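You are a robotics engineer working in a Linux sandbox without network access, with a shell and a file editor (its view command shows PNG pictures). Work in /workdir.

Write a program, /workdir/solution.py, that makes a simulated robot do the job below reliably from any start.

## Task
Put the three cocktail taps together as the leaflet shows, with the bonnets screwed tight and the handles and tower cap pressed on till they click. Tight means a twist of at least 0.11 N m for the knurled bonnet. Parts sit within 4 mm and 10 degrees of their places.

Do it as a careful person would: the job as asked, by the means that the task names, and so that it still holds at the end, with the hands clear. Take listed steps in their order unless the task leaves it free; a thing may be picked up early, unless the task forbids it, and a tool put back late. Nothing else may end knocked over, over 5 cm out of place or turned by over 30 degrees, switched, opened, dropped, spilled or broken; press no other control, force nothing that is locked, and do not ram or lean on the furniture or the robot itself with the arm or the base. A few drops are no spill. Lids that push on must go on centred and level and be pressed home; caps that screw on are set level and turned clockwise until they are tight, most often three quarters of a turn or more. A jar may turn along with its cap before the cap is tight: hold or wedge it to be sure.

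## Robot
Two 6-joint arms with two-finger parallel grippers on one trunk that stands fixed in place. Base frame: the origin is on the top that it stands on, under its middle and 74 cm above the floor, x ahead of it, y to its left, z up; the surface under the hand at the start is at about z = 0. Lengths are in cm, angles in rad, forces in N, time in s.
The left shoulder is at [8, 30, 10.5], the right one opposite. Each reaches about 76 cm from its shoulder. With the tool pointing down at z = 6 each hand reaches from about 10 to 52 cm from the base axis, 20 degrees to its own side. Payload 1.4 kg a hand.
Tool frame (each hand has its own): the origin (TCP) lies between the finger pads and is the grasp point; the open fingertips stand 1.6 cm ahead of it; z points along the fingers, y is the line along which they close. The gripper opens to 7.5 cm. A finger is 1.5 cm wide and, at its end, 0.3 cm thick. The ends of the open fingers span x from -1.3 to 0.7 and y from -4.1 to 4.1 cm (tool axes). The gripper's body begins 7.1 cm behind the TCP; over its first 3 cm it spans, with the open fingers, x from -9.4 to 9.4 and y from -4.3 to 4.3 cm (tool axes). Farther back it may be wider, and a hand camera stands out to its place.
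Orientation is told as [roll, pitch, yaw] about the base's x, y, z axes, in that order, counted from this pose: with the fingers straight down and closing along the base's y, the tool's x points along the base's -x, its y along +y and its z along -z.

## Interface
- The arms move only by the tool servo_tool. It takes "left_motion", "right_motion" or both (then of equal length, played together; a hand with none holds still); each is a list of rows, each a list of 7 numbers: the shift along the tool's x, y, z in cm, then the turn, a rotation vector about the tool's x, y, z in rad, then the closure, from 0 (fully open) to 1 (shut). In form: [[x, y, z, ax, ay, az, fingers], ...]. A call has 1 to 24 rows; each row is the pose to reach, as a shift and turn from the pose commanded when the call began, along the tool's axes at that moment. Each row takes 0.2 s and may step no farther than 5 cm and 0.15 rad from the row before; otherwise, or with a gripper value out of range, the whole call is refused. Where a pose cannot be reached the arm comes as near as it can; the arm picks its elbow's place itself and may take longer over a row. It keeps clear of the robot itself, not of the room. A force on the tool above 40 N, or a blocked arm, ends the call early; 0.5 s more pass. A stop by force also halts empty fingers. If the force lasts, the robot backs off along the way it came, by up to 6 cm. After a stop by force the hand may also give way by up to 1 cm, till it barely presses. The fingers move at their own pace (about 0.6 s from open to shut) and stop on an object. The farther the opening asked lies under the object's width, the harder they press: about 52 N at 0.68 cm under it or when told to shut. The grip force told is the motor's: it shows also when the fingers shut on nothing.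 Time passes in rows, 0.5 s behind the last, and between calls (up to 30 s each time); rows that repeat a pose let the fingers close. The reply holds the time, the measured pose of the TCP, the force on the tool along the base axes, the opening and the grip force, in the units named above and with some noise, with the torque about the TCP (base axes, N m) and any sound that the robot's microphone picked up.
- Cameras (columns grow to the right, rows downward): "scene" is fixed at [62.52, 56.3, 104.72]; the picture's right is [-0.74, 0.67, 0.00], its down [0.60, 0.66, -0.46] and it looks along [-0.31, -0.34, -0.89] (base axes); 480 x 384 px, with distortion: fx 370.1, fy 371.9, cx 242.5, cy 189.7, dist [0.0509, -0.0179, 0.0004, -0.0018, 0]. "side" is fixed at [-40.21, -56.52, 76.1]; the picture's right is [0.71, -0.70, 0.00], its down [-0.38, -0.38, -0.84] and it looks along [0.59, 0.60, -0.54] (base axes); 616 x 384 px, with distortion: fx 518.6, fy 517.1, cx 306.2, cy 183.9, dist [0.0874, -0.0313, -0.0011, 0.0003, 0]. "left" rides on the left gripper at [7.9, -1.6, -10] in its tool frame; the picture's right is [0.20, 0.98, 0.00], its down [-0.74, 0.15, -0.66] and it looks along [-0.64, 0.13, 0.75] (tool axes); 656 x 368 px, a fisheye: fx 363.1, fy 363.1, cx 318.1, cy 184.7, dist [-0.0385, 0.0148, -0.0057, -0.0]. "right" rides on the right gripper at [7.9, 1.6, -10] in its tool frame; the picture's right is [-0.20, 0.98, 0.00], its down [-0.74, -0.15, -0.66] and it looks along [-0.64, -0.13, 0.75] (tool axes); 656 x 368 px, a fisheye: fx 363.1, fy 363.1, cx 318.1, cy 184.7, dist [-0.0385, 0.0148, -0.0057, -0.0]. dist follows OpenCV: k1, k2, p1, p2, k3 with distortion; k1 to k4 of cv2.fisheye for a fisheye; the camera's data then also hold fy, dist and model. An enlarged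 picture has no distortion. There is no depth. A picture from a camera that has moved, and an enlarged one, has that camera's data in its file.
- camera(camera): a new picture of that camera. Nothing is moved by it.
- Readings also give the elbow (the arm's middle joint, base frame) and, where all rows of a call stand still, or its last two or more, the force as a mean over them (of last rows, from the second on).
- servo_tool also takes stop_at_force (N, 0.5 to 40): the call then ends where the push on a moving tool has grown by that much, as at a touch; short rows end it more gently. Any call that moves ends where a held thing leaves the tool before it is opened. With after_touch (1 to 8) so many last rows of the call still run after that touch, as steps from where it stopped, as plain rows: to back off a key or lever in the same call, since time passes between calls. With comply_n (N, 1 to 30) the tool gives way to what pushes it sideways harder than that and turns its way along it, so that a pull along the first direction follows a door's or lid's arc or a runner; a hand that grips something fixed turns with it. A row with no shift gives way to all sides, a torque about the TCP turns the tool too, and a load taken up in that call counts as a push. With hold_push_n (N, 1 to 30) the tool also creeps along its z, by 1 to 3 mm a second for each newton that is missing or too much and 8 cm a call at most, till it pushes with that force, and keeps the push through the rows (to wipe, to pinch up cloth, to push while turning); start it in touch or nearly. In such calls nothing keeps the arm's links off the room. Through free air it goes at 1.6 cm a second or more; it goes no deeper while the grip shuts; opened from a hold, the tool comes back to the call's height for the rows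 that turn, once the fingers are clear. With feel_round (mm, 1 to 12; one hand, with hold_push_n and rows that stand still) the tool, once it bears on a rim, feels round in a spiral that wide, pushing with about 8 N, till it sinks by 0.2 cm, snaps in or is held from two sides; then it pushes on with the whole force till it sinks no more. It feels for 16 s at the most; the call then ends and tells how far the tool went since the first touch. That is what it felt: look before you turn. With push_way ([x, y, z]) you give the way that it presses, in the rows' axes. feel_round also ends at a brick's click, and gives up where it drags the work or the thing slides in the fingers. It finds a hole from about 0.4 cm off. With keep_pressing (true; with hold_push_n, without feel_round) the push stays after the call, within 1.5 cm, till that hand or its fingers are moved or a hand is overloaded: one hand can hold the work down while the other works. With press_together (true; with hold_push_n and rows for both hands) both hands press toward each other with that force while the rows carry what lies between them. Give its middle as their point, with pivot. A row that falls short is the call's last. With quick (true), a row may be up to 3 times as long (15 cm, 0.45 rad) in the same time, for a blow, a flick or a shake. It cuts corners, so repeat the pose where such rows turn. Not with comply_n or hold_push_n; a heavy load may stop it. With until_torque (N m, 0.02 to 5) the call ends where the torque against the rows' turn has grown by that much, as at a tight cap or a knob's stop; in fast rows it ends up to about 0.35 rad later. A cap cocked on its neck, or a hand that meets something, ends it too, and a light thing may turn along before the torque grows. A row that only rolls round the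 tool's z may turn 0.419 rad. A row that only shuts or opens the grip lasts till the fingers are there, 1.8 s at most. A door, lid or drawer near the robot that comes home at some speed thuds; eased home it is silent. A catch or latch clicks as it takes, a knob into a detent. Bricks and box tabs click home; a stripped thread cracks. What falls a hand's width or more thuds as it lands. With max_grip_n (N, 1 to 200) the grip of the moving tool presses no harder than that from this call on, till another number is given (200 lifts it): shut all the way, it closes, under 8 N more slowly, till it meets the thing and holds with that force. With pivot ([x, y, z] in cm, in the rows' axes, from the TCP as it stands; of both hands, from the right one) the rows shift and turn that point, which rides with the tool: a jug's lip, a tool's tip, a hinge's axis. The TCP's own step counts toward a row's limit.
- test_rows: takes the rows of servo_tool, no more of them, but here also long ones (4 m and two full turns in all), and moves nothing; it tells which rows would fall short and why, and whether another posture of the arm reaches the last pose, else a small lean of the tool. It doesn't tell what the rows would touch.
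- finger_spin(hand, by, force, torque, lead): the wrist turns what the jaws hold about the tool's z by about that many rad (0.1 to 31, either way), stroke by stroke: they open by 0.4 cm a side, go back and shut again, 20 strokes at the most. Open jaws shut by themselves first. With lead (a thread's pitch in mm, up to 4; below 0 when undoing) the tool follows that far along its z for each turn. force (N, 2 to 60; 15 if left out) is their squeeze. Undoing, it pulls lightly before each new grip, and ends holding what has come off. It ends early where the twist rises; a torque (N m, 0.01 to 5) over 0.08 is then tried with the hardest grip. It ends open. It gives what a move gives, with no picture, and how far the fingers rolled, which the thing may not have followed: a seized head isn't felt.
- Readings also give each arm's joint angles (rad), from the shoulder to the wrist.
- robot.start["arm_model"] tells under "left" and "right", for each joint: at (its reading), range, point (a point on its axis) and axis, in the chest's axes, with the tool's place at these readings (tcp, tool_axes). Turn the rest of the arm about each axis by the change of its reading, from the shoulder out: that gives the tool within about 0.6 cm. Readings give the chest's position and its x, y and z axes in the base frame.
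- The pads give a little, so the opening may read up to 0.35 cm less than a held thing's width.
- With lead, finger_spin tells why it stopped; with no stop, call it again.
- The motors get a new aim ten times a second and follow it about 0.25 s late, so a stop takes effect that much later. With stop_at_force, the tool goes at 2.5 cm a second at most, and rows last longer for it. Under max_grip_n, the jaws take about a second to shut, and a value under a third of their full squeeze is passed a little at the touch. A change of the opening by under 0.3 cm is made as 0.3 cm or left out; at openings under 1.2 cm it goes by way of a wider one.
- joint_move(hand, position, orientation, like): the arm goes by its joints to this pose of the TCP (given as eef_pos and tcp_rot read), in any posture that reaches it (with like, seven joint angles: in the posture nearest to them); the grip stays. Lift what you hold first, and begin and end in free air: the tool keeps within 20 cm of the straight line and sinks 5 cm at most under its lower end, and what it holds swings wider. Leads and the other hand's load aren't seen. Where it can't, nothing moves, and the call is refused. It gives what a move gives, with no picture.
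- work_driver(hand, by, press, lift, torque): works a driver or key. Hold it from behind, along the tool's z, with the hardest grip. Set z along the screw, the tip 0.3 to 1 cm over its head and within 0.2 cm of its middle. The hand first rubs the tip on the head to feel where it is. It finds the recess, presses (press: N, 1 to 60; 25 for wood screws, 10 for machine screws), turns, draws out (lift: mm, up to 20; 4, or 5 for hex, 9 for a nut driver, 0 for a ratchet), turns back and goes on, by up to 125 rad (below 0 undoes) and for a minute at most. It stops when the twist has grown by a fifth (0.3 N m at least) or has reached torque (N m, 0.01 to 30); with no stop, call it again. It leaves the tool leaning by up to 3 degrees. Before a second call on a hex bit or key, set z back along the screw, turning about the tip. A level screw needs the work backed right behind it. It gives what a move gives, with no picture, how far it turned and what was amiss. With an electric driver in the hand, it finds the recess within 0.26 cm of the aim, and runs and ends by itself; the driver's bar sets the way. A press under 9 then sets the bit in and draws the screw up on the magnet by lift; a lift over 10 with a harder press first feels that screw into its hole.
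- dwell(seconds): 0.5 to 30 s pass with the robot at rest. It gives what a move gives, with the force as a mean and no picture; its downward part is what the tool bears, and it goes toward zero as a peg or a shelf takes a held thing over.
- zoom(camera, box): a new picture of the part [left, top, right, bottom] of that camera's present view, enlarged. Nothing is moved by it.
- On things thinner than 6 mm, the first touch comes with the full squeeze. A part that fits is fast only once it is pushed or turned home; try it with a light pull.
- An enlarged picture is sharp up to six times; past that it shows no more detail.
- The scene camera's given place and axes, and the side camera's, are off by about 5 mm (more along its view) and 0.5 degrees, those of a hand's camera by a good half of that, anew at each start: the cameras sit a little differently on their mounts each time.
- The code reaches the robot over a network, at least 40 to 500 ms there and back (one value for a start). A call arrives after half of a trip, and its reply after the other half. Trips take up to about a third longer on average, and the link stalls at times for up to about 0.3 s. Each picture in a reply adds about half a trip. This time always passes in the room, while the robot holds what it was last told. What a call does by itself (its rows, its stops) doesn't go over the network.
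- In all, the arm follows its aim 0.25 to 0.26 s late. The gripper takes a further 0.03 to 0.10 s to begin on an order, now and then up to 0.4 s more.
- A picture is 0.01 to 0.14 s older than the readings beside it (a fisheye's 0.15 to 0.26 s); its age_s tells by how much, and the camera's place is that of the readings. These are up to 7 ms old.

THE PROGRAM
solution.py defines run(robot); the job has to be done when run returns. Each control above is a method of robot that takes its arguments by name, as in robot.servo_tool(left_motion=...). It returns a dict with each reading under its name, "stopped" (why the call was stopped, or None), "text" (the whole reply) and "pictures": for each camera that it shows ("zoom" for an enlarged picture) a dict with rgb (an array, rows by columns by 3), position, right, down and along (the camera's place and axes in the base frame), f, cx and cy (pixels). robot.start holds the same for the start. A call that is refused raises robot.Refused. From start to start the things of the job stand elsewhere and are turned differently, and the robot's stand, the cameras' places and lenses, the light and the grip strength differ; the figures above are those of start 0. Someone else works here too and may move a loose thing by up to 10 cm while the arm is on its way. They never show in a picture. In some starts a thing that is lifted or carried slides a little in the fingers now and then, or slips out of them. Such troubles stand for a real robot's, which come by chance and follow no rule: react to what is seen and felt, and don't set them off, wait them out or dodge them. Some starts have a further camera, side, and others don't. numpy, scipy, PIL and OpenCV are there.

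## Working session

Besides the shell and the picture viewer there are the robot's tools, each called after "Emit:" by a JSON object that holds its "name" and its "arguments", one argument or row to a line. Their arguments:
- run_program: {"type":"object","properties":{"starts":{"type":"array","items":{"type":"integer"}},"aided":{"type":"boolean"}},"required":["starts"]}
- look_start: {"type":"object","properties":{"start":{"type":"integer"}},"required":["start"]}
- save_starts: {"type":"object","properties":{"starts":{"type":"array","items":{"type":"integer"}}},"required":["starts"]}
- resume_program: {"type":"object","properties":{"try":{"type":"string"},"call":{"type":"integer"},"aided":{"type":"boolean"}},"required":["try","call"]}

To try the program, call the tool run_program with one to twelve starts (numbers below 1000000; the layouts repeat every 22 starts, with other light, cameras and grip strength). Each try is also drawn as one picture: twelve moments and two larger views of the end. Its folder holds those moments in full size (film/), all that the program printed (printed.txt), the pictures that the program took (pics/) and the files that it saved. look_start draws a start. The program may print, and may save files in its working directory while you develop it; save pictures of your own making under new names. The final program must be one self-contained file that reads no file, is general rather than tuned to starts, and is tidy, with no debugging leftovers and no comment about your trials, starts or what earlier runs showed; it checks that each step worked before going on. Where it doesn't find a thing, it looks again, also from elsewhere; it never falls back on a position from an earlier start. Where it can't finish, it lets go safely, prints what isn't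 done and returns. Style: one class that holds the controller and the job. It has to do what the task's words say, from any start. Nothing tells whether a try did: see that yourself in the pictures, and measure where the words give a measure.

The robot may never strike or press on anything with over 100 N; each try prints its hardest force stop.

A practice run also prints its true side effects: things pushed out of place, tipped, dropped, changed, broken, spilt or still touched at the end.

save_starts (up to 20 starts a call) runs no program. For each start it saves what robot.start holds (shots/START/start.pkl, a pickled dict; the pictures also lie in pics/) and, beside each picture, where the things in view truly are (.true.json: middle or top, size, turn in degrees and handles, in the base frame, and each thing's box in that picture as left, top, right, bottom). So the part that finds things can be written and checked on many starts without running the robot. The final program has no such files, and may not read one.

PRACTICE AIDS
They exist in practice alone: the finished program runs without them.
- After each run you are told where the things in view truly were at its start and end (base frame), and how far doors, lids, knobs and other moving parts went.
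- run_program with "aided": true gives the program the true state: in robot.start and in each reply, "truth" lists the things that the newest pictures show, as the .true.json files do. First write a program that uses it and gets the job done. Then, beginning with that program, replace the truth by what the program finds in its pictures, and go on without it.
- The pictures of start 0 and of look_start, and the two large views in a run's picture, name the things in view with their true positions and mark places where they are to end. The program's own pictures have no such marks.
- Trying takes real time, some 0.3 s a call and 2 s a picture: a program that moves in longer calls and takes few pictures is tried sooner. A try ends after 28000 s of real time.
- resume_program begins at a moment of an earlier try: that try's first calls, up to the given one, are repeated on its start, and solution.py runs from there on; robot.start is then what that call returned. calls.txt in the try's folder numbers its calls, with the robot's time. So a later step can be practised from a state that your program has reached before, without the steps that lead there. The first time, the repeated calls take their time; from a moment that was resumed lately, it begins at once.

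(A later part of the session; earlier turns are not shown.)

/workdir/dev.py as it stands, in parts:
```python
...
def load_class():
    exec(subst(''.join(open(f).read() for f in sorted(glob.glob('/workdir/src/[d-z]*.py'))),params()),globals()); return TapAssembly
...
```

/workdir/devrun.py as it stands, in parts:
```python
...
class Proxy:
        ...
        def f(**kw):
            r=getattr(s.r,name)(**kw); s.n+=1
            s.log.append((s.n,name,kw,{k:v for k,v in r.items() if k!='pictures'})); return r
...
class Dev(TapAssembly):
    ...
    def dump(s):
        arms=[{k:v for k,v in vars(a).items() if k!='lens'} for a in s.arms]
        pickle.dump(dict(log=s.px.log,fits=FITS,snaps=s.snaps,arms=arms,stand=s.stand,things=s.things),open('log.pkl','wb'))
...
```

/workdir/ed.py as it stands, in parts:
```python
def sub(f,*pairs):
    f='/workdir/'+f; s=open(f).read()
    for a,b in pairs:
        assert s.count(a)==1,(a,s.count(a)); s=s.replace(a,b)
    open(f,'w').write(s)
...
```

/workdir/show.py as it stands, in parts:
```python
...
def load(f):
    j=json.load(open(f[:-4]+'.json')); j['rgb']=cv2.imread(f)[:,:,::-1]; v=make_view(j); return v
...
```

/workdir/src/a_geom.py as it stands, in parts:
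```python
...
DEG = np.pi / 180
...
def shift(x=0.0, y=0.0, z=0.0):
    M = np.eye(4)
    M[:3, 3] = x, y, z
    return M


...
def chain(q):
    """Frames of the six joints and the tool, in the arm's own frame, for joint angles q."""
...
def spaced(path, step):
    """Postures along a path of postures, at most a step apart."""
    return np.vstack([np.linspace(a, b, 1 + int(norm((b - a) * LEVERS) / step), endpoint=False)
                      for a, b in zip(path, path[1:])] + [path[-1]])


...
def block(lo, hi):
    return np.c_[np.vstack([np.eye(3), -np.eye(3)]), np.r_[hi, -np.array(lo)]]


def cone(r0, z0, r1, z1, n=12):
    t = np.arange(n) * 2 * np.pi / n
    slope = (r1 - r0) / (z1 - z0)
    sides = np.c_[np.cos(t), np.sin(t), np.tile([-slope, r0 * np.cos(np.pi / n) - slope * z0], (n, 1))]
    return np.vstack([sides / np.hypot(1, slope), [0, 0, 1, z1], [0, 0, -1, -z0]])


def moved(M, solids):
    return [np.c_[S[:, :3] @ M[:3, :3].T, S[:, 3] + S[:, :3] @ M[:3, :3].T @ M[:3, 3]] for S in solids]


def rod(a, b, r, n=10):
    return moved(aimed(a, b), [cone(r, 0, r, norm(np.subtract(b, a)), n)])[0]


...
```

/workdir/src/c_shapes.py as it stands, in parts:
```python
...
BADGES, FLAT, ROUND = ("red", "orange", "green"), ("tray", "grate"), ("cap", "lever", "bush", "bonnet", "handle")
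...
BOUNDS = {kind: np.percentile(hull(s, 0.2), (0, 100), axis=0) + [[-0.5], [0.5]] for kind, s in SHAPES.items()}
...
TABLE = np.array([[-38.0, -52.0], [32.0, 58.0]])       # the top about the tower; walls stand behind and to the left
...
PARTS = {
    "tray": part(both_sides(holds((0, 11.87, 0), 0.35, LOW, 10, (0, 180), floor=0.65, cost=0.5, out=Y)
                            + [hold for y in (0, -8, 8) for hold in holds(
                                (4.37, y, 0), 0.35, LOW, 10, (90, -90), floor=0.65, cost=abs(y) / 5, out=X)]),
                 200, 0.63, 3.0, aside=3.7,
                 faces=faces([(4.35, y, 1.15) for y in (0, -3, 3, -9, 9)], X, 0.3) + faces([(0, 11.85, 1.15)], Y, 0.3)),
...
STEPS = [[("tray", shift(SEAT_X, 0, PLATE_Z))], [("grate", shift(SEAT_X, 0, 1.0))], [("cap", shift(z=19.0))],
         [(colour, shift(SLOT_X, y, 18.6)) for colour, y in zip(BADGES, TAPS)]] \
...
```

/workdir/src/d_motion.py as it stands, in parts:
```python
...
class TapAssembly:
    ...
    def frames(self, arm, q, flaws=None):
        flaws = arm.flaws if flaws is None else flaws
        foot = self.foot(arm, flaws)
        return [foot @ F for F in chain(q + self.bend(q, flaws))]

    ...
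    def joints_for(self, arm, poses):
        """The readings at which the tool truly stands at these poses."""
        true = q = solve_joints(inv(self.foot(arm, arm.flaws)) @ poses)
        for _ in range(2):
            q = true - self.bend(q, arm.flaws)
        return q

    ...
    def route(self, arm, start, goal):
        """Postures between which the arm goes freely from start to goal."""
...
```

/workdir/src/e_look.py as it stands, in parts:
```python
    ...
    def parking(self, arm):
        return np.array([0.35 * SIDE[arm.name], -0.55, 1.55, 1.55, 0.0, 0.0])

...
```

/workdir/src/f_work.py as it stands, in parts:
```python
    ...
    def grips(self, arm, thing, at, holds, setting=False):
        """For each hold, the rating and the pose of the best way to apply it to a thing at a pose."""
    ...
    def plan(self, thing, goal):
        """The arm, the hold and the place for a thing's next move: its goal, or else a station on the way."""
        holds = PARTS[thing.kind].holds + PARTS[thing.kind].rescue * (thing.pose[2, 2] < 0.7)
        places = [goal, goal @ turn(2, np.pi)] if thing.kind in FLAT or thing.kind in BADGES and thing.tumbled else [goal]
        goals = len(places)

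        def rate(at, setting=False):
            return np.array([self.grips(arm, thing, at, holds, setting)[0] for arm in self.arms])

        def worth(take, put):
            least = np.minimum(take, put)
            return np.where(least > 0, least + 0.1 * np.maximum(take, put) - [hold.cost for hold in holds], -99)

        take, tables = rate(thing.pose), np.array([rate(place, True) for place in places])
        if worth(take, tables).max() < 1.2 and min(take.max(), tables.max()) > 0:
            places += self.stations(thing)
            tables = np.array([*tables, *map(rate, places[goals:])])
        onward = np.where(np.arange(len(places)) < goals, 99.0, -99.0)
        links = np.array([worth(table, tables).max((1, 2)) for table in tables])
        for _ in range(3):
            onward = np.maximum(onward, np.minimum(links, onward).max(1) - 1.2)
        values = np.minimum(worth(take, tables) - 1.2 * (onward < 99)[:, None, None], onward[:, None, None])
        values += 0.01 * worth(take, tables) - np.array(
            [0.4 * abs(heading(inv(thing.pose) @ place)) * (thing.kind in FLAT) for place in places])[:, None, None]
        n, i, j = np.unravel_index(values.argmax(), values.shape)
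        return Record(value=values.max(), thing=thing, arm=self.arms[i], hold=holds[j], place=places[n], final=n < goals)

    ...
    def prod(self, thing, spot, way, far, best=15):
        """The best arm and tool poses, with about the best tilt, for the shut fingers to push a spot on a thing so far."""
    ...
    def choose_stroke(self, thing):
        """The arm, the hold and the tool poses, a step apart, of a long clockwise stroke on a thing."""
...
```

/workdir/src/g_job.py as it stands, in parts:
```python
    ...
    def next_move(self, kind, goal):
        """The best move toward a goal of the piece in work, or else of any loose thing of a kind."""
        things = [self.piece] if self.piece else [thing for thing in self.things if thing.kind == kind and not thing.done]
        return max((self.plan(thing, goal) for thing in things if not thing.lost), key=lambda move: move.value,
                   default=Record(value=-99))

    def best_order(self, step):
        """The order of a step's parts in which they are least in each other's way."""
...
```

```bash
cd /workdir; cat src/b_vision.py; cat dev.py; cat ed.py; cat lg.sh
```

```text
# ---------------------------------------------------------------- shapes and their edges

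def shape(solids=(), lines=(), soft=(), rings=(), cones=(), paint=()):
    """lines: (a, b); soft: lines that look sharp only from afar; rings: (middle, axis, r, the normals (outward,
    along) of the two faces that meet there); cones, seen by their outline: (a, b, ra, rb); paint: (colour, point)."""
    return Record(solids=list(solids), lines=list(lines), soft=list(soft), rings=list(rings), cones=list(cones),
                  paint=list(paint))


def joined(*parts):
    """One shape of several (pose, shape)."""
    whole = shape()
    for M, s in parts:
        whole.solids += moved(M, s.solids)
        whole.lines += [apply(M, ends) for ends in s.lines]
        whole.rings += [(apply(M, c), M[:3, :3] @ axis, *rest) for c, axis, *rest in s.rings]
        whole.cones += [(apply(M, a), apply(M, b), ra, rb) for a, b, ra, rb in s.cones]
        whole.paint += [(colour, apply(M, p)) for colour, p in s.paint]
    return whole


def lathe(profile, paint=()):
    """A shape turned about z. Its profile of (r, z) runs up the outside and in over the top."""
    profile = np.array(profile, float)
    normals = np.diff(profile, axis=0)[:, ::-1] * [1, -1]
    normals /= norm(normals, axis=1, keepdims=True)
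    rising = [(a, b) for a, b in zip(profile, profile[1:]) if b[1] > a[1]]
    return shape(solids=[cone(*a, *b) for a, b in rising],
                 rings=[(Z * z, Z, r, (m, n)) for (r, z), m, n in zip(profile[1:], normals, normals[1:]) if m @ n < 0.87],
                 cones=[(Z * a[1], Z * b[1], a[0], b[0]) for a, b in rising], paint=paint)


def ring(middle, r):
    return middle, Z, r, ((0, 1), (0, 1))


def frame(x0, x1, y0, y1, z):
    corners = [(x0, y0, z), (x1, y0, z), (x1, y1, z), (x0, y1, z)]
    return list(zip(corners, corners[1:] + corners[:1]))


def rounded(lo, hi, r):
    """A block with rounded edges."""
    B = block(lo, hi)
    bevels = [np.r_[B[i, :3] + B[j, :3], B[i, 3] + B[j, 3] - 0.6 * r] * 0.5 ** 0.5
              for i in range(6) for j in range(i) if i % 3 != j % 3]
    corners = list(product(*zip(np.add(lo, r), np.subtract(hi, r))))
    return shape(solids=[np.vstack([B] + bevels)],
                 cones=[(a, b, r, r) for a, b in product(corners, corners)
                        if a < b and np.not_equal(a, b).sum() == 1])


def edges(s, eye, step):
    """Points along the shape's edges and outlines as seen from eye, and their directions."""
    lines = np.reshape(s.lines + (s.soft if norm(eye) > 45 else []), (-1, 2, 3))
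    if s.cones:
        a, b, ra, rb = (np.array(v, float).reshape(len(v), -1) for v in zip(*s.cones))
        length = norm(b - a, axis=1, keepdims=True)
        d = (b - a) / length
        height = ((eye - a) * d).sum(1, keepdims=True)
        u = eye - a - height * d
        far = norm(u, axis=1, keepdims=True) + 1e-9
        c = (ra + (rb - ra) * height / length) / far
        for k in (1, -1):
            w = (c * u + k * np.sqrt(np.maximum(1 - c * c, 0)) * np.cross(d, u)) / far
            lines = np.vstack([lines, np.stack([a + ra * w, b + rb * w], 1)[np.abs(c[:, 0]) < 0.98]])

    def spread(lengths):
        n = np.maximum(np.round(lengths / step), 1).astype(int)
        i = np.repeat(np.arange(len(n)), n)
        return i, ((np.arange(len(i)) - (np.cumsum(n) - n)[i] + 0.5) / n[i])[:, None]

    d = lines[:, 1] - lines[:, 0]
    i, t = spread(norm(d, axis=1))
    points, ways = lines[i, 0] + t * d[i], d[i]
    if s.rings:
        middle, axis, r, faces = (np.array(v, float) for v in zip(*s.rings))
        u = np.cross(axis, Y)
        u /= norm(u, axis=1, keepdims=True)
        i, t = spread(2 * np.pi * r)
        out = np.cos(2 * np.pi * t) * u[i] + np.sin(2 * np.pi * t) * np.cross(axis, u)[i]
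        rim = middle[i] + r[i, None] * out
        facing = (faces[i] @ np.stack([out, axis[i]], 1) @ (eye - rim)[..., None]).max((1, 2)) > 0
        points, ways = np.vstack([points, rim[facing]]), np.vstack([ways, np.cross(axis[i], out)[facing]])
    return points, ways / norm(ways, axis=1, keepdims=True)


def hull(s, step):
    """Points all over the shape."""
    return np.vstack([edges(s, eye, step)[0] for eye in ((50, 0, 40), (0, -50, -40))] + [c[:2] for c in s.cones])


def toppled(s, angle):
    """The pose of a shape that is tipped over by an angle and lies on the table."""
    return shift(z=-apply(turn(1, angle), hull(s, 0.2))[:, 2].min()) @ turn(1, angle)


# ---------------------------------------------------------------- pictures

def make_view(picture):
    """A pinhole picture with the camera's pose in the base frame."""
    C = shift(*picture["position"])
    C[:3, :3] = Rotation.from_matrix(np.array([picture[k] for k in ("right", "down", "along")]).T).as_matrix()
    rgb = cv2.GaussianBlur(np.ascontiguousarray(picture["rgb"]).astype(np.float32), (0, 0), 0.6)
    return Record(rgb=rgb, tone=np.sqrt(rgb + 4), f=picture["f"], middle=np.array([picture["cx"], picture["cy"]]),
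                  size=np.array(rgb.shape[1::-1]), pose=C, screens=[], maps={})


def project(view, points):
    return view.middle + view.f * points[..., :2] / np.maximum(points[..., 2:], 1e-3)


def shows(view, points):
    """Which points of the world show in a view."""
    Q = apply(inv(view.pose), points)
    uv = project(view, Q)
    ok = (Q[:, 2] > 5) & ((uv > 0) & (uv < view.size)).all(1)
    ok[ok] = ~hidden(points[ok], view.pose[:3, 3], view.screens)
    return ok


def outline(s, M, view, spacing, clip=True):
    """The shape's edge points that show in the view: in its own frame, in the camera's,
    in pixels, and their normals in the picture."""
    N = inv(view.pose) @ M
    eye = inv(N)[:3, 3]
    P, D = edges(s, eye, spacing * norm(eye) / view.f)
    Q = apply(N, P)
    uv = project(view, Q)
    ok = Q[:, 2] > 2
    if clip:
        ok &= ((uv > 3) & (uv < view.size - 4)).all(1)
    ok[ok] = ~hidden(P[ok], eye, s.solids + moved(inv(M), view.screens))
    tangent = project(view, Q[ok] + 0.01 * D[ok] @ N[:3, :3].T) - uv[ok]
    tangent /= norm(tangent, axis=1, keepdims=True) + 1e-12
    return P[ok], Q[ok], uv[ok], tangent[:, ::-1] * [1, -1]


def edge_peaks(view, uv, normal, reach):
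    """Offsets along the normals at which the picture has edges, and their weights."""
    k = np.arange(-reach - 1, reach + 1.01, 0.5)
    across = uv[:, None] + k[None, :, None] * normal[:, None]
    profile = 0
    for t in range(-2, 3):
        at = (across + t * (normal[:, ::-1] * [1, -1])[:, None]).astype(np.float32)
        profile = profile + cv2.remap(view.tone, at, None, cv2.INTER_LINEAR, borderMode=cv2.BORDER_REPLICATE) / 5
    slope = norm(profile[:, 2:] - profile[:, :-2], axis=2)
    a, b, c = slope[:, :-2], slope[:, 1:-1], slope[:, 2:]
    peak = (b > a) & (b >= c) & (b > 0.12)
    offset = k[2:-2] + 0.25 * (a - c) / np.where(peak, a - 2 * b + c, -1e9)
    return offset, np.where(peak, b * b / (b * b + 0.25), 0)


def fit(s, M, views, spread, widths=(6, 3, 1.5, 0.8), pivot=np.eye(4), expected=None):
    """Moves a shape from pose M till its edges lie on those of the pictures. spread tells how far it may
    shift and turn about the pivot, from M or from where it is expected. Gives the pose, the share of
    the edges that was found, and how firmly the pictures fix the pose (an information matrix)."""
    prior = np.diag(np.square(2.0 / np.array(spread)))
    origin = inv((M if expected is None else expected) @ pivot)
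    for width in widths:
        rows = []
        for view in views:
            P, Q, uv, normal = outline(s, M, view, 5)
            if len(P):
                g = view.f / Q[:, 2:] * np.c_[normal, -(normal * Q[:, :2]).sum(1) / Q[:, 2]]
                g = g @ (inv(view.pose) @ M @ pivot)[:3, :3]
                rows.append((np.c_[g, np.cross(apply(inv(pivot), P), g)],
                             *edge_peaks(view, uv, normal, int(3 * width + 2))))
        if sum(len(r[0]) for r in rows) < 12:
            return Record(pose=M, match=0.0, info=np.zeros((6, 6)), count=0)
        J, offset, weight = (np.vstack(v) for v in zip(*rows))
        so_far, x = untwist(origin @ M @ pivot), np.zeros(6)
        for _ in range(8):
            near = weight * np.exp(-0.5 * ((offset - (J @ x)[:, None]) / width) ** 2)
            total = near.sum(1)
            found = total / (total + 0.15)
            info = J.T @ (J * found[:, None])
            x = np.linalg.solve(info + prior * width,
                                J.T @ ((near * offset).sum(1) / (total + 0.15)) - width * prior @ so_far)
        M = M @ pivot @ twist(x) @ inv(pivot)
    return Record(pose=M, match=found.mean(), info=info / 4, count=len(found))


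def edge_maps(view, radius):
    """For eight directions, how much more than usual an edge runs that way within radius of each pixel."""
    if "edges" not in view.maps:
        gx, gy = (cv2.Sobel(view.tone, -1, *d) / 8 for d in ((1, 0), (0, 1)))
        xx, xy, yy = (cv2.GaussianBlur(v.sum(2), (0, 0), 1) for v in (gx * gx, gx * gy, gy * gy))
        across = [xx * np.cos(a) ** 2 + xy * np.sin(2 * a) + yy * np.sin(a) ** 2 for a in np.arange(8) * np.pi / 8]
        view.maps["edges"] = [np.maximum(v - 4 * (xx + yy - v), 0) / (xx + yy + 0.12) for v in across]
    if radius not in view.maps:
        disc = cv2.getStructuringElement(cv2.MORPH_ELLIPSE, (2 * radius + 1,) * 2)
        maps = np.array([cv2.GaussianBlur(cv2.dilate(m, disc), (0, 0), 0.5 * radius + 0.3)
                         for m in view.maps["edges"]])
        usual = cv2.blur(maps.mean(0), (8 * radius + 9,) * 2)
        view.maps[radius] = np.pad(maps - usual, ((0, 0), (1, 1), (1, 1))).astype(np.float16)
    return view.maps[radius]


def colour_map(view, colour):
    """How much each pixel looks like the colour, from 0 to 1."""
    if "hues" not in view.maps:
        rgb = view.rgb + 6
        light = rgb.sum(2)
        grey = np.median((rgb / light[..., None])[::4, ::4].reshape(-1, 3), 0)
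        r, g, b = np.moveaxis(rgb / np.clip(grey, (0.32, 0.32, 0.26), (0.41, 0.345, 0.35)), 2, 0)
        small = cv2.resize(light / 3, None, fx=0.125, fy=0.125, interpolation=cv2.INTER_AREA)
        around = cv2.resize(cv2.medianBlur(small.clip(0, 255).astype(np.uint8), 41), light.shape[::-1]) + 1.0
        view.maps["hues"] = (r - b) / (r + b), (r - g) / (r + g), light / 3 / around
    if colour not in view.maps:
        warm, red, bright = view.maps["hues"]

        def rise(v, lo, hi):
            return np.clip((v - lo) / (hi - lo), 0, 1)

        view.maps[colour] = np.pad({
            "brass": lambda: rise(warm, 0.12, 0.3) * rise(red, 0.24, 0.16) * rise(red, -0.04, 0.02),
            "wood": lambda: rise(warm, 0.08, 0.18) * rise(red, 0.02, 0.07) * rise(red, 0.3, 0.22),
            "red": lambda: rise(red, 0.3, 0.4),
            "orange": lambda: rise(warm, 0.3, 0.45) * rise(red, 0.1, 0.16) * rise(red, 0.4, 0.32),
            "green": lambda: rise(red, -0.12, -0.22),
            "dark": lambda: rise(bright, 0.85, 0.6) * rise(warm, 0.25, 0.15),
            "white": lambda: rise(bright, 1.15, 1.4) * rise(warm, 0.2, 0.1)}[colour](), 1)
    return view.maps[colour]


def pixels(view, points, offsets):
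    """Rows and columns, in a map with a border, of camera points shifted by each of the offsets."""
    uv = project(view, points + (offsets @ view.pose[:3, :3])[:, None])
    uv = np.clip(uv + 1.5, 0, view.size + 1).astype(int)
    return uv[..., 1], uv[..., 0]


def painted(s, M, view, offsets=np.zeros((1, 3))):
    """How well the picture has the shape's colours at pose M shifted by each of the offsets."""
    if not s.paint:
        return np.zeros(len(offsets))
    colours, P = (np.array(v) for v in zip(*s.paint))
    N = inv(view.pose) @ M
    shown = ~hidden(P, inv(N)[:3, 3], s.solids + moved(inv(M), view.screens), 0.25)
    kinds = set(colours[shown])
    return sum((colour_map(view, c)[pixels(view, apply(N, P[shown & (colours == c)]), offsets)].mean(1)
                for c in kinds), np.zeros(len(offsets))) / max(len(kinds), 1)


def scores(s, M, views, offsets, step):
    """How well the shape fits the pictures at pose M shifted by each of the offsets, which lie step apart."""
    total = np.zeros(len(offsets))
    for view in views:
        P, Q, _, normal = outline(s, M, view, 5, clip=False)
        if len(P) < 6:
            continue
        few = slice(None, None, 1 + len(P) // 200)
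        radius = int(2 ** np.clip(np.round(np.log2(0.5 * step * view.f / norm(Q.mean(0)))), 0, 4))
        way = np.round(np.arctan2(normal[few, 1], normal[few, 0]) / (np.pi / 8)).astype(int) % 8
        total += edge_maps(view, radius)[(way, *pixels(view, Q[few], offsets))].mean(1, dtype=np.float32)
        total += 0.3 * painted(s, M, view, offsets)
    return total


def square(half, step):
    steps = np.arange(-round(half / step), round(half / step) + 1) * step
    return np.array([(x, y, 0.0) for x in steps for y in steps])


def search(s, poses, views, offsets, step, count=1, apart=3.0, allowed=None):
    """The best places of a shape, shifted from any of the poses by any of the offsets: (score, place, pose)."""
    table = np.array([scores(s, M, views, offsets, step) for M in poses])
    places = np.array([M[:3, 3] + offsets for M in poses])
    if allowed:
        table[~allowed(places.reshape(-1, 3)).reshape(table.shape)] = -9
    found = []
    while len(found) < count and table.max() > -9:
        i, j = np.unravel_index(table.argmax(), table.shape)
        found.append((table[i, j], shift(*offsets[j]) @ poses[i], poses[i]))
        table[norm(places - places[i, j], axis=2) < apart] = -9
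    return found


def track(s, poses, view, reach, spread, pivot, level=False):
    """Fits a shape that lies within reach of one of the poses, the likeliest first, shifted level or across the view."""
    ray = (poses[0] @ pivot)[:3, 3] - view.pose[:3, 3]
    scale = view.f / norm(ray)
    step = max(reach / 14, 3 / scale)
    offsets = square(reach, step)
    if not level:
        across = np.cross(ray, view.pose[:3, 0])
        offsets = offsets[:, :2] @ [v / norm(v) for v in (across, np.cross(ray, across))]
    starts = search(s, poses, [view], offsets, step, 3, 2.5 * step) + [(0, pose, pose) for pose in poses[:4]]
    widths = np.geomspace(0.9 * step * scale, 0.9, 6)
    seen = max((fit(s, M, [view], spread, widths, pivot, pose) for _, M, pose in starts), key=lambda seen: seen.match)
    seen.paint = painted(s, seen.pose, view)[0]
    seen.share = seen.count / max(len(outline(s, seen.pose, altered(view, screens=[]), 5, clip=False)[0]), 1)
    return seen
import json,re,pickle,glob,sys,time
import numpy as np, cv2
np.set_printoptions(suppress=True,precision=3,linewidth=190)
def params(): return json.load(open('/workdir/params.json'))
def subst(src,par,nd=3): return re.sub(r'\$(\w+)',lambda m:repr(round(float(par[m.group(1)]),nd)),src)
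def source(f): return open('/workdir/src/'+f).read()
exec(source('a_geom.py')+source('b_vision.py'))
def shapes(par=None):
    g=dict(globals()); exec(subst(source('c_shapes.py'),par or params(),6),g); return g
exec(subst(source('c_shapes.py'),params()))
from tile import tile
def draw(s,M,view,im=None,k=1,col=(0,255,0),gamma=.7,spacing=5):
    if im is None: im=cv2.resize((255*(np.clip(view.rgb[:,:,::-1],0,255)/255)**gamma).astype(np.uint8),None,fx=k,fy=k,interpolation=cv2.INTER_CUBIC)
    for p in outline(s,M,view,spacing)[2]: cv2.circle(im,tuple(np.round(((p+.5)*k-.5)*16).astype(int)),14,col,-1,cv2.LINE_AA,4)
    return im
def pinhole(p,f=None,size=None):
    """remap a start picture to a pinhole one"""
    H,W=p['rgb'].shape[:2]; f=f or p['f']; w,h=size or (W,H); K=np.array([[p['f'],0,p['cx']],[0,p.get('fy',p['f']),p['cy']],[0,0,1]]); N=np.array([[f,0,w/2],[0,f,h/2],[0,0,1]])
    if p.get('model')=='fisheye': m=cv2.fisheye.initUndistortRectifyMap(K,np.array(p['dist']),np.eye(3),N,(w,h),cv2.CV_32FC1)
    else: m=cv2.initUndistortRectifyMap(K,np.array(p.get('dist',[0.]*5)),np.eye(3),N,(w,h),cv2.CV_32FC1)
    return dict(p,rgb=cv2.remap(np.ascontiguousarray(p['rgb']),*m,cv2.INTER_CUBIC,borderMode=cv2.BORDER_REPLICATE),f=f,cx=w/2,cy=h/2)
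def refine(groups,free,sched=(3,3,2,2,1.5,1.5,1,1,.8,.8),pw=20,save=True):
    """groups: Records with M, items=[(maker(g)->shape, view)], spread, pivot(optional)"""
    par=params(); n=len(free)
    for G in groups: G.M0=G.M.copy(); G.pivot=getattr(G,'pivot',np.eye(4))
    for sg in sched:
        g0=shapes(par); gs=[shapes({**par,f:par[f]+1e-4}) for f in free]
        A=np.zeros((n,n)); b=np.zeros(n); keep=[]
        for G in groups:
            rows=[]
            for mk,v in G.items:
                s=mk(g0); P,Q,uv,nr=outline(s,G.M,v,5); N=inv(v.pose)@G.M; eye=inv(N)[:3,3]; step=5*norm(eye)/v.f
                if not len(P): continue
                P0=edges(s,eye,step)[0]; idx=np.array([np.argmin(np.abs(P0-p).sum(1)) for p in P])
                g=v.f/Q[:,2:]*np.c_[nr,-(nr*Q[:,:2]).sum(1)/Q[:,2]]@N[:3,:3]; Jp=np.zeros((len(P),n))
                for j,gg in enumerate(gs):
                    P1=edges(mk(gg),eye,step)[0]
                    if P1.shape==P0.shape: Jp[:,j]=((P1-P0)[idx]*g).sum(1)/1e-4
                Jp[np.abs(Jp)>2e3]=0; g=g@G.pivot[:3,:3]
                off,w=edge_peaks(v,uv,nr,int(3*sg+2)); a=w*np.exp(-.5*(off/sg)**2); tot=a.sum(1)
                rows.append(np.c_[g,np.cross(apply(inv(G.pivot),P),g),tot/(tot+.15),(a*off).sum(1)/(tot+1e-9),Jp])
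            r=np.vstack(rows); Jm,W,tgt,Jp=r[:,:6],r[:,6],r[:,7],r[:,8:]; G.match=W.mean()
            pr=np.diag(np.square(2/np.array(G.spread))); sofar=untwist(inv(G.M0@G.pivot)@G.M@G.pivot)
            Hm=inv(Jm.T@(Jm*W[:,None])+pr); B=Jm.T@(Jp*W[:,None]); gm=Jm.T@(W*tgt)*1.3-pr@sofar
            A+=Jp.T@(Jp*W[:,None])-B.T@Hm@B; b+=Jp.T@(W*tgt)*1.3-B.T@Hm@gm; keep.append((Hm,B,gm))
        x=np.linalg.solve(A+pw*np.eye(n),b)
        for f,d in zip(free,x): par[f]=round(par[f]+float(d),4)
        for G,(Hm,B,gm) in zip(groups,keep): G.M=G.M@G.pivot@twist(Hm@(gm-B@x))@inv(G.pivot)
    print({k:round(par[k],3) for k in free}); print(np.round([G.match for G in groups],2))
    if save: json.dump(par,open('/workdir/params.json','w'))
    return shapes(par)
def setp(**kw):
    p=params(); p.update(kw); json.dump(p,open('/workdir/params.json','w'))
def base_of(h): return shift(6,30*SIDE[h])
def grid(r,step,dims=2):
    a=np.arange(-r,r+1e-6,step); return np.array([(x,y,0) for x in a for y in a])
def coarse(s,M,v,r=3,step=.4,yaws=(0,),depths=(0,)):
    """shift across the view"""
    best=(-9,M); d=apply(M,(0,0,0))-v.pose[:3,3]; d/=norm(d); u=np.cross(d,v.pose[:3,0]); u/=norm(u); off=grid(r,step)@np.array([u,np.cross(d,u),d])
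    for a in yaws:
        for dd in depths:
            N=shift(*(d*dd))@M@turn(2,a*DEG); sc=scores(s,N,[v],off,step); i=sc.argmax()
            if sc[i]>best[0]: best=(sc[i],shift(*off[i])@N)
    return best[1]
def handview(e,mount=np.eye(4)):
    h=e['h']; v=make_view(e['pic']); F=base_of(h)@read_pose(e['read'],h); v.pose=F@mount@inv(F)@v.pose; v.screens=moved(F,fingers(e['read'][h+'_width']).solids); v.tool=F; return v
def load_class():
    exec(subst(''.join(open(f).read() for f in sorted(glob.glob('/workdir/src/[d-z]*.py'))),params()),globals()); return TapAssembly
def lastrun(): return sorted(glob.glob('/workdir/runs/*'))[-1]
def state(run,n):
    T=load_class(); d=T.__new__(T); vars(d).update(pickle.load(open(glob.glob('/workdir/runs/%03d_*/state_%d.pkl'%(run,n))[0],'rb'))); [setattr(a,'name',a.hand) for a in d.arms if hasattr(a,'hand')]; return d
def loadpic(f):
    j=json.load(open(f[:-4]+'.json')); j['rgb']=cv2.imread(f)[:,:,::-1]; return make_view(j)
def runpics(run):
    L=pickle.load(open(run+'/log.pkl','rb')); zs=[e[0] for e in L['log'] if e[1]=='zoom']
    return L,dict(zip(zs,sorted(glob.glob(run+'/pics/*_zoom.png'))[-len(zs):]))
def laststate(run):
    T=load_class(); d=T.__new__(T); f=max(glob.glob(run+'/state_*.pkl'),key=lambda f:int(f.split('_')[-1][:-4])); vars(d).update(pickle.load(open(f,'rb'))); return d
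def replay(d,L,P,n,but=()):
    """the view of call n, situated as things are in d"""
    v=loadpic(P[n]); v.n=n; d.reply=[e[3] for e in L['log'] if e[0]<=n and 't' in e[3]][-1]
    for a in d.arms: a.read=read_pose(d.reply,a.name)
    sn=next((s for s in L['snaps'] if s['n']==n),None)
    if sn: v.arm=next(a for a in d.arms if a.name==sn['hand']); v.arm.read=sn['told']@inv(v.arm.mount); v.joints=d.joints(v.arm)
    else: v.pose=next(c for c in d.cameras if c.name==next(e[2]['camera'] for e in L['log'] if e[0]==n)).pose
    return d.situate(v,but)
KINDS={'drip tray':'tray','drip grate':'grate','negroni badge':'red','spritz badge':'orange','mojito badge':'green','valve lever':'lever','nylon bush':'bush','knurled bonnet':'bonnet','tap handle':'handle','tower cap':'cap'}
def truths(S,stand,L=None):
    T={}
    for ts in [json.load(open(f))['things'] for f in glob.glob(f'/workdir/shots/{S}/pics/*.true.json')]+([e[3].get('truth') or [] for e in L['log']] if L else []):
        for t in ts: T[(t['name'],round(t['centre'][0]),round(t['centre'][1]))]=t
    out=[Record(kind=KINDS[t['name']],pose=stand@shift(*t['centre'][:2],t['foot_top_z'][0])@turn(2,(t['yaw']+90)*DEG)) for t in T.values()]
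    red=next(t for t in out if t.kind=='red'); return out+[Record(kind='rack',pose=levelled(red.pose,0))]
def endstate(run):
    """state at the end of a run"""
    if isinstance(run,str) and '/' not in run: run='/workdir/runs/'+run
    d=laststate(run); L=pickle.load(open(run+'/log.pkl','rb')); d.things=L['things']; d.stand=L['stand']
    for a,s in zip(d.arms,L['arms']): vars(a).update(s)
    d.reply=[e[3] for e in L['log'] if 't' in e[3]][-1]; return d,L
def sub(f,*pairs):
    f='/workdir/'+f; s=open(f).read()
    for a,b in pairs:
        assert s.count(a)==1,(a,s.count(a)); s=s.replace(a,b)
    open(f,'w').write(s)
def swap(f,start,end,new):
    f='/workdir/'+f; s=open(f).read(); assert s.count(start)==1,(start,s.count(start)); i=s.index(start); j=s.index(end,i+len(start)) if end else len(s)
    open(f,'w').write(s[:i]+new+s[j:])
#!/bin/bash
# lg.sh RUNDIRPATTERN [from-call] [to-call]
for d in runs/$1*; do echo "=== $d"; grep -v "INSPECT.*\(scene\|side\)\|scan \|learn " $d/log.txt | awk -v a=${2:-0} -v b=${3:-99999} '{ if (match($0,/^\[[0-9]+ /)) n=substr($0,2,RLENGTH-2)+0; if (n>=a && n<=b) print }' | sed 's/  */ /g; s/\[ /[/g' | cut -c1-${W:-200}; done
```

```bash
cd /workdir; cat study.py; echo ------; cat study2.py; ls runs | tail -30; ls runs/035_start45; cat show.py
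```

```text
from dev import *
TW=pickle.load(open('towers.pkl','rb'))
def world(S):
    T=load_class(); d=T(Record(start=pickle.load(open(f'shots/{S}/start.pkl','rb')))); d.stand=inv(levelled(TW[S],0))
    th=[t for t in truths(S,d.stand) if t.kind in('tray','grate','cap','bush','bonnet','rack')]; R=th[-1].pose
    for c,y in RACK_ROW.items():
        th+=[Record(kind=c,pose=R@shift(0,y,1.4)),Record(kind='lever',pose=R@shift(-5.2,y,.5)),Record(kind='handle',pose=R@shift(5.2,y,1.4))]
    d.things=[Record(kind='tower',pose=np.eye(4))]+th+[Record(kind='leaflet',pose=shift(14,29,0))]
    d.room=[np.array([[-1.0,0,0,-TABLE[1][0]]]),np.array([[0,-1.0,0,-TABLE[1][1]]])]+moved(d.stand,[cone(4.5,0,4.5,12),cone(3,0,3,120)]+[s for y in (30,-30) for s in moved(shift(6,y),[cone(5.5,0,5.5,14.5)])])
    return d
def H(spot,point,tilt,yaw): return shift(*spot)@pointing(tilt,yaw)@shift(-point[0],0,-point[1])
def rate(d,arm,t,at,hold,turns,width,lifts):
    poses=at@turn(2,np.arange(turns)*2*np.pi/turns)@hold; return d.freedom(arm,poses,width,[t],lifts).max()
------
from study import *
SEAT={'lever':17.8,'bush':19.4,'bonnet':18.6,'handle':20.9}
for k,v in dict(lever=1.6,bush=3.0,bonnet=3.8,handle=1.5,cap=.95).items(): PARTS[k].depth=v
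def options(kind):
    if kind in BADGES: return [('F%d'%t,H((0,0,3.8),(0,1.5),t,y),2.6) for t in range(15,65,5) for y in (90,-90)]+[('R%d'%t,H((0,0,4.0),(-.1,1.0),t,y),6.3) for t in range(15,65,5) for y in (0,180)]
    return [('%d'%round(np.arccos(-h[2,2])/DEG),h,PARTS[kind].opening) for c,h in PARTS[kind].holds]
def plan(d,t,goal):
    p=PARTS[t.kind]; best=(-9,'NONE'); takes={}; puts={}
    for arm in d.arms:
        for name,h,w in options(t.kind):
            a=rate(d,arm,t,t.pose,h,p.turns,w,[(0,0),(3,3),(p.rise,0)]); b=rate(d,arm,t,goal,h,p.turns,w,[(0,0),(p.depth+1.5,0),(1,3)])
            if min(a,b)>0: best=max(best,(round(min(a,b),1),arm.name[0]+name))
            takes[arm.name[0]]=max(takes.get(arm.name[0],-9),round(float(a),1)); puts[arm.name[0]]=max(puts.get(arm.name[0],-9),round(float(b),1))
    return best,takes,puts
if __name__=='__main__':
  for S in range(20):
    d=world(S); row=[]
    for t in d.things:
        if t.kind in('tray','grate'): t.pose=shift(SEAT_X,0,.7)
    steps=[('cap',shift(0,0,19))]+[(c,shift(SLOT_X,y,18.7)) for c,y in (('green',-7.8),('red',7.8),('orange',0))]
    steps+=[(k,shift(NECK_X,7.8,SEAT[k])) for k in SEAT]+[(k,shift(NECK_X,y,SEAT[k])) for k in SEAT for y in (0,-7.8)]
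    for kind,goal in steps:
        c=[(plan(d,t,goal),t) for t in d.things if t.kind==kind and t.pose[2,3]<10]
        if not c: row.append('?'); continue
        (best,takes,puts),t=max(c,key=lambda x:x[0][0]); t.pose=goal
        row.append(kind[:3]+':'+(f'{best[1]}({best[0]})' if best[0]>0 else f'NONE[t{takes["l"]},{takes["r"]} p{puts["l"]},{puts["r"]}]'))
    print(S,*row,flush=True)
024_start6
025_start0
025_start6
026_start0
027_start0
028_start0
029_start0
030_start0
030_start1
030_start2
030_start4
031_start0
031_start1
031_start2
031_start4
032_start3
032_start5
033_start0
035_start45
035_start46
035_start48
035_start50
035_start51
035_start52
035_start53
035_start54
035_start55
035_start56
035_start57
035_start58
calls.txt
film
film.png
log.pkl
log.txt
pics
printed.txt
solution.py
state_44.pkl
import sys
from dev import *
def pics(run):
    L=pickle.load(open(run+'/log.pkl','rb')); zs=[e[0] for e in L['log'] if e[1]=='zoom']
    fs=sorted(glob.glob(run+'/pics/*_zoom.png'))[-len(zs):]
    return L,dict(zip(zs,fs))
def load(f):
    j=json.load(open(f[:-4]+'.json')); j['rgb']=cv2.imread(f)[:,:,::-1]; v=make_view(j); return v
if __name__=='__main__':
    a=sys.argv[1:]; run=lastrun()
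    if a and a[0].startswith('r'): run=glob.glob('/workdir/runs/%03d*'%int(a[0][1:]))[0] if '_' not in a[0] else '/workdir/runs/'+a[0][1:]; a=a[1:]
    cols=3; w=520; raw=False
    while a and a[0][0] in 'cwx':
        if a[0][0]=='c': cols=int(a[0][1:])
        elif a[0][0]=='w': w=int(a[0][1:])
        else: raw=True
        a=a[1:]
    L,P=pics(run); ims=[]; want=[]
    for x in a:
        if '-' in x: lo,hi=map(int,x.split('-')); want+=[n for n in P if lo<=n<=hi]
        else: want.append(int(x))
    for n in (want or P):
        v=load(P[n]); k=w/max(v.size); im=cv2.resize((255*(cv2.imread(P[n])/255)**.75).astype(np.uint8),None,fx=k,fy=k,interpolation=cv2.INTER_AREA if k<1 else cv2.INTER_CUBIC); t=str(n)
        for F in L['fits']:
            if F['n']==n and not raw:
                v.pose=F['C']; v.screens=F['screens']; draw(F['s'],F['M'],v,im,k,spacing=7/k,col=(0,255,0) if F['match']>.6 else (0,0,255)); t+=' %s %.2f'%(F['who'][:7],F['match'])
        cv2.putText(im,t[:60],(4,16),0,.5,(0,255,255),1); ims.append(im)
    tile(ims,'/workdir/view/a.png',cols)
```

```bash
cd /workdir; cat > study3.py <<'E'
from dev import *
def world(run):
    T=load_class(); d=T.__new__(T); f=min(glob.glob('/workdir/runs/'+run+'/state_*.pkl'),key=lambda f:int(f.split('_')[-1][:-4])); vars(d).update(pickle.load(open(f,'rb')))
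    for t in d.things: t.tumbled=getattr(t,'tumbled',False)
    for a in d.arms: a.barred=[]; a.read=chain(d.parking(a))[6]; a.drift=np.eye(4)
    d.room=[np.array([[-1.0, 0, 0, -TABLE[1][0]]]), np.array([[0, -1.0, 0, -TABLE[1][1]]])] + moved(d.stand, [cone(4.5, 0, 4.5, 10), rod((0, 0, 7), (-25, 0, 66), 3)] + [S for y in (30, -30) for S in moved(shift(6, y), [cone(4, 0, 6.5, 16), block((-3.6, -10, 0), (3.6, 10, 0.2))])])
    d.reply={'left_width':7.5,'right_width':7.5,'t':0}
    return d
def name(m):
    k=m.thing.kind; h=m.hold
    return '%s%d%s%s(%.1f)'%(m.arm.name[0],round(np.arccos(-h.pose[2,2])/DEG),'R' if k in BADGES and h.width>2 else 'x' if k=='tray' and h.out[0] else '','' if m.final else '>',m.value)
def sim(d,kind,goal,routes=True):
    out=[]; d.piece=None
    for hop in range(6):
        t0=time.time(); m=d.next_move(kind,goal)
        if m.value<-9: out.append('NONE'); break
        s=name(m); d.piece=t=m.thing; arm=m.arm
        if routes:
            try:
                pose=d.grips(arm,t,t.pose,[m.hold])[1][0]; t.pose=pose@inv(m.hold.pose); arm.width=m.hold.opening
                d.route(arm,d.parking(arm),d.joints_for(arm,shift(z=2)@pose@shift(z=-3)))
                t.grip=inv(m.hold.pose); t.hold=m.hold; arm.held=t
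                p2=d.grips(arm,t,m.place,[m.hold],True)[1][0]; L=PARTS[kind].lift
                p=d.route(arm,d.joints_for(arm,shift(z=L)@pose),d.joints_for(arm,shift(z=L)@p2))
                P=d.frames(arm,spaced(p,3))[6]@t.grip; tl=np.arccos(np.clip(P[:,:3,2]@P[-1,:3,2],-1,1).min())/DEG
                if tl>25: s+='~%d'%tl
            except Setback as e: s+='!ROUTE'
            arm.held=None; arm.width=7.5
        if time.time()-t0>12: s+='[%ds]'%(time.time()-t0)
        out.append(s); t.pose=m.place
        if m.final: break
    t=d.piece or next((t for t in d.things if t.kind==kind and not t.done and not t.lost),None)
    if t: t.pose=goal; t.done=t.placed=True
    if t and kind=='bonnet':
        try: a,h,p=d.choose_stroke(t); out.append('s%s%d'%(a.name[0],len(p)))
        except Setback: out.append('sNONE')
        t.pose=shift(z=-.5)@goal
    if t and PARTS[kind].click:
        p=d.prod(t,Z*(BOUNDS[kind][1,2]-.5),-Z,0,75 if kind=='handle' else 20); out.append('p%.1f'%p.value)
    d.piece=None
    return kind[:3]+':'+','.join(out)
if __name__=='__main__':
    for run in sys.argv[1:]:
        d=world(run); row=[]; t0=time.time()
        for step in STEPS:
            for kind,goal in (d.best_order(step) if len(step)>1 else step): row.append(sim(d,kind,goal))
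        print(run,round(time.time()-t0),*row,flush=True)
E
export OMP_NUM_THREADS=1 OPENBLAS_NUM_THREADS=1
(timeout 560 python3 study3.py 031_start0 035_start45 035_start46 032_start3 035_start48 032_start5 035_start50 035_start51 > /tmp/s1.txt 2>&1 &) ; timeout 560 python3 study3.py 035_start52 035_start53 035_start54 035_start55 035_start56 035_start57 035_start58 > /tmp/s2.txt 2>&1; cat /tmp/s1.txt /tmp/s2.txt
```

```text
Traceback (most recent call last):
  File "/workdir/study3.py", line 46, in <module>
    for kind,goal in (d.best_order(step) if len(step)>1 else step): row.append(sim(d,kind,goal))
                                                                               ~~~^^^^^^^^^^^^^
  File "/workdir/study3.py", line 15, in sim
    t0=time.time(); m=d.next_move(kind,goal)
                      ~~~~~~~~~~~^^^^^^^^^^^
  File "<string>", line 1001, in next_move
  File "<string>", line 1001, in <genexpr>
  File "<string>", line 615, in plan
TypeError: can't multiply sequence by non-int of type 'numpy.bool'
Traceback (most recent call last):
  File "/workdir/study3.py", line 46, in <module>
    for kind,goal in (d.best_order(step) if len(step)>1 else step): row.append(sim(d,kind,goal))
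                                                                               ~~~^^^^^^^^^^^^^
  File "/workdir/study3.py", line 15, in sim
    t0=time.time(); m=d.next_move(kind,goal)
                      ~~~~~~~~~~~^^^^^^^^^^^
  File "<string>", line 1001, in next_move
  File "<string>", line 1001, in <genexpr>
  File "<string>", line 615, in plan
TypeError: can't multiply sequence by non-int of type 'numpy.bool'
```

```bash
cd /workdir; cat > e1.py <<'E'
from ed import sub, swap
sub('src/f_work.py',("PARTS[thing.kind].holds + PARTS[thing.kind].rescue * (thing.pose[2, 2] < 0.7)","PARTS[thing.kind].holds + (PARTS[thing.kind].rescue if thing.pose[2, 2] < 0.7 else [])"))
E
python3 e1.py
export OMP_NUM_THREADS=1 OPENBLAS_NUM_THREADS=1
(timeout 560 python3 study3.py 031_start0 035_start45 035_start46 032_start3 035_start48 032_start5 035_start50 035_start51 > /tmp/s1.txt 2>&1 &) ; timeout 560 python3 study3.py 035_start52 035_start53 035_start54 035_start55 035_start56 035_start57 035_start58 > /tmp/s2.txt 2>&1; cat /tmp/s1.txt /tmp/s2.txt
```

```text
Traceback (most recent call last):
  File "/workdir/study3.py", line 21, in sim
    d.route(arm,d.parking(arm),d.joints_for(arm,shift(z=2)@pose@shift(z=-3)))
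    ~~~~~~~^^^^^^^^^^^^^^^^^^^^^^^^^^^^^^^^^^^^^^^^^^^^^^^^^^^^^^^^^^^^^^^^^^
  File "<string>", line 173, in route
dev.Setback: no free way for the left arm

During handling of the above exception, another exception occurred:

Traceback (most recent call last):
  File "/workdir/study3.py", line 46, in <module>
    for kind,goal in (d.best_order(step) if len(step)>1 else step): row.append(sim(d,kind,goal))
                                                                               ~~~^^^^^^^^^^^^^
  File "/workdir/study3.py", line 27, in sim
    except Setback as e: s+='!ROUTE'
           ^^^^^^^
NameError: name 'Setback' is not defined
035_start52 84 tra:l10x(1.5) gra:l40(1.9)~39[41s] cap:l25(3.7),p3.3 red:r45R>(2.3),l35R(3.8) ora:r60R(1.8) gre:r45R(3.5) lev:l30(3.7) bus:l25(3.8) bon:l25(3.8),sl14 han:l35(3.8),p3.4 lev:r40(3.4) lev:r30(3.7) bus:r40(3.3) bus:l35(3.4) bon:r40(3.3),sr8 bon:r30(3.6),sr12 han:r45(3.5),p3.4 han:r40(3.7),p3.4
035_start53 39 tra:NONE gra:NONE cap:r50(1.3),p3.1 red:l50R>(-0.1),l85R(1.1) ora:l60(2.1) gre:l50R(3.1) lev:l55(1.9) bus:NONE bon:NONE,sl7 han:l65(2.9),p3.4 lev:l45(3.2) lev:l35(3.5) bus:l45(2.5) bus:l35(3.5) bon:l45(2.4),sl8 bon:r45(2.1),sl13 han:l55(3.2),p3.4 han:r45(3.5),p3.4
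035_start54 52 tra:l10x(2.5) gra:l40(1.9) cap:l40(3.2),p3.3 red:r45R(3.5) ora:r35R(3.8) gre:r35R(3.9) lev:r25(3.9) bus:r25(3.9) bon:r25(3.8),sr13 han:r35(3.9),p3.4 lev:r40(3.4) lev:r25(3.9) bus:r30(3.3) bus:r25(3.7) bon:r40(3.3),sr8 bon:r30(1.5)~28,sr13 han:r35(3.9),p3.4 han:r35(3.9),p3.4
Traceback (most recent call last):
  File "/workdir/study3.py", line 21, in sim
    d.route(arm,d.parking(arm),d.joints_for(arm,shift(z=2)@pose@shift(z=-3)))
    ~~~~~~~^^^^^^^^^^^^^^^^^^^^^^^^^^^^^^^^^^^^^^^^^^^^^^^^^^^^^^^^^^^^^^^^^^
  File "<string>", line 173, in route
dev.Setback: no free way for the left arm

During handling of the above exception, another exception occurred:

Traceback (most recent call last):
  File "/workdir/study3.py", line 46, in <module>
    for kind,goal in (d.best_order(step) if len(step)>1 else step): row.append(sim(d,kind,goal))
                                                                               ~~~^^^^^^^^^^^^^
  File "/workdir/study3.py", line 27, in sim
    except Setback as e: s+='!ROUTE'
           ^^^^^^^
NameError: name 'Setback' is not defined
```

```bash
cd /workdir; sed -i 's/^from dev import \*/from dev import *\nimport dev/; s/except Setback/except dev.Setback/' study3.py
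export OMP_NUM_THREADS=1 OPENBLAS_NUM_THREADS=1
(timeout 570 python3 study3.py 031_start0 035_start45 035_start46 032_start3 035_start48 032_start5 > /tmp/s1.txt 2>&1 &) ; timeout 570 python3 study3.py 035_start50 035_start51 035_start55 035_start56 035_start57 035_start58 > /tmp/s2.txt 2>&1; cat /tmp/s1.txt /tmp/s2.txt
```

```text
031_start0 154 tra:l10x(1.5)~31[30s] gra:l30(1.8) cap:l25(3.7),p3.3 red:r45R>(2.3),l40R(3.6) ora:r60R(1.8) gre:r45R(3.5) lev:l30(3.5)~102[15s] bus:l25(3.8) bon:l25(3.7)~36[27s],sl14 han:r55(3.2),p3.4 lev:r40(3.4) lev:r30(3.7) bus:r40(3.3) bus:l25(3.7) bon:r40(3.4),sr8 bon:l35(3.3)!ROUTE[41s],sr13 han:r45(3.5),p3.4 han:r40(3.7),p3.4
035_start45 159 tra:l10x(2.3) gra:l40(1.8)[41s] cap:l30(3.6),p3.2 red:l55R(2.0)!ROUTE[38s] gre:r45R(3.5) ora:r60R(1.8) lev:l25(3.8) bus:l25(3.9) bon:l25(3.8),sl13 han:l40(3.6)!ROUTE[36s],p3.4 lev:r40(3.4) lev:r30(3.7) bus:r40(3.3) bus:l25(3.8) bon:l40(3.3),sr13 bon:NONE,sr8 han:r45(3.5),p3.4 han:r40(3.7),p3.4
035_start46 60 tra:l10x(2.5) gra:l40(1.9) cap:l40(3.2),p3.3 red:r45R(3.5) ora:r35R(3.8) gre:r35R(3.9) lev:r25(3.9) bus:r25(3.9) bon:r25(3.8),sl13 han:r35(3.9),p3.4 lev:r40(3.4) lev:r25(3.9) bus:r25(3.8) bus:r10>(1.6),r40(3.4) bon:r40(3.3),sr8 bon:r25(3.7),sr12 han:r35(3.9),p3.4 han:r35(3.9),p3.4
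032_start3 173 tra:l10x(1.5)~45[27s] gra:l40(1.8)~50[40s] cap:l25(3.7),p3.3 red:r45R>(2.3),l35R(3.8) ora:r45R>(2.3),l35R(3.8) gre:r45R(3.5) lev:l25(3.8)!ROUTE[35s] bus:l25(3.8) bon:l25(3.9),sl14 han:l40(3.6)!ROUTE[40s],p3.4 lev:r40(3.4) lev:r30(3.7) bus:r40(3.4) bus:r30(3.6) bon:r40(3.2),sr8 bon:l45(2.1),sr13 han:r45(3.5),p3.4 han:r40(3.7),p3.4
035_start50 252 tra:l10x(1.6)~77[27s] gra:l40(1.9)~54[43s] cap:l25(3.7),p3.3 red:l55R(1.3)!ROUTE[37s] ora:r55R(1.4) gre:r45R(3.5) lev:l25(3.8)!ROUTE[69s] bus:l25(3.9)~31 bon:l25(3.8),sl12 han:r55(3.2),p3.4 lev:r40(3.4) lev:r25(3.8) bus:r40(3.3) bus:l25(3.8) bon:r40(3.2),sr8 bon:l40(3.2)!ROUTE[41s],sr12 han:r45(3.5),p3.4 han:r35(3.8),p3.4
035_start51 98 tra:l20x(2.2)[13s] gra:l40(1.9)~43[40s] cap:l25(3.7),p3.3 red:r45R>(2.3),l40R(3.6) ora:r60R(1.8) gre:r45R(3.5) lev:l25(3.8) bus:l25(3.8) bon:l25(3.8),sl14 han:l35(3.8),p3.4 lev:r40(3.4) lev:r25(3.8) bus:r40(3.4) bus:r25(1.4) bon:r40(3.3),sr8 bon:l45(2.4),sr12 han:r45(3.5),p3.4 han:r35(3.8),p3.4
035_start55 133 tra:l10x(2.6) gra:l30(1.9) cap:l25(3.7),p3.3 red:l50R(3.2)!ROUTE[33s] ora:r60R(1.6) gre:r45R(3.5) lev:l25(3.8) bus:l25(3.8) bon:l25(3.8),sl14 han:l40(3.5)~39[28s],p3.4 lev:r40(3.4) lev:r25(3.8) bus:r40(3.2) bus:l40(2.5)!ROUTE[36s] bon:r40(3.2),sr8 bon:l30(3.6),sr12 han:r45(3.5),p3.4 han:r35(3.8),p3.4
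```

```bash
cd /workdir; cat > r1.py <<'E'
from study3 import *
import study3
cases=[]
def collect(run):
    d=world(run); T=type(d)
    def route(arm,a,b):
        import copy
        cases.append((run,copy.deepcopy({k:v for k,v in vars(d).items() if k not in('route','cameras')}),d.arms.index(arm),a,b)); return np.array([a,b])
    d.route=route
    for a in d.arms: a.lens=None
    for step in STEPS:
        for kind,goal in (d.best_order(step) if len(step)>1 else step): sim(d,kind,goal)
for run in sys.argv[2:]: collect(run)
pickle.dump(cases,open(sys.argv[1],'wb')); print(len(cases))
E
export OMP_NUM_THREADS=1 OPENBLAS_NUM_THREADS=1
(timeout 570 python3 r1.py /tmp/c1.pkl 031_start0 035_start45 035_start46 032_start3 035_start48 032_start5 035_start57 > /tmp/s1.txt 2>&1 &) ; time timeout 570 python3 r1.py /tmp/c2.pkl 035_start50 035_start51 035_start52 035_start53 035_start54 035_start55 035_start56 035_start58 > /tmp/s2.txt 2>&1; cat /tmp/s1.txt /tmp/s2.txt
```

```text
260
286
real	2m12.348s
user	2m9.812s
sys	0m0.643s
```

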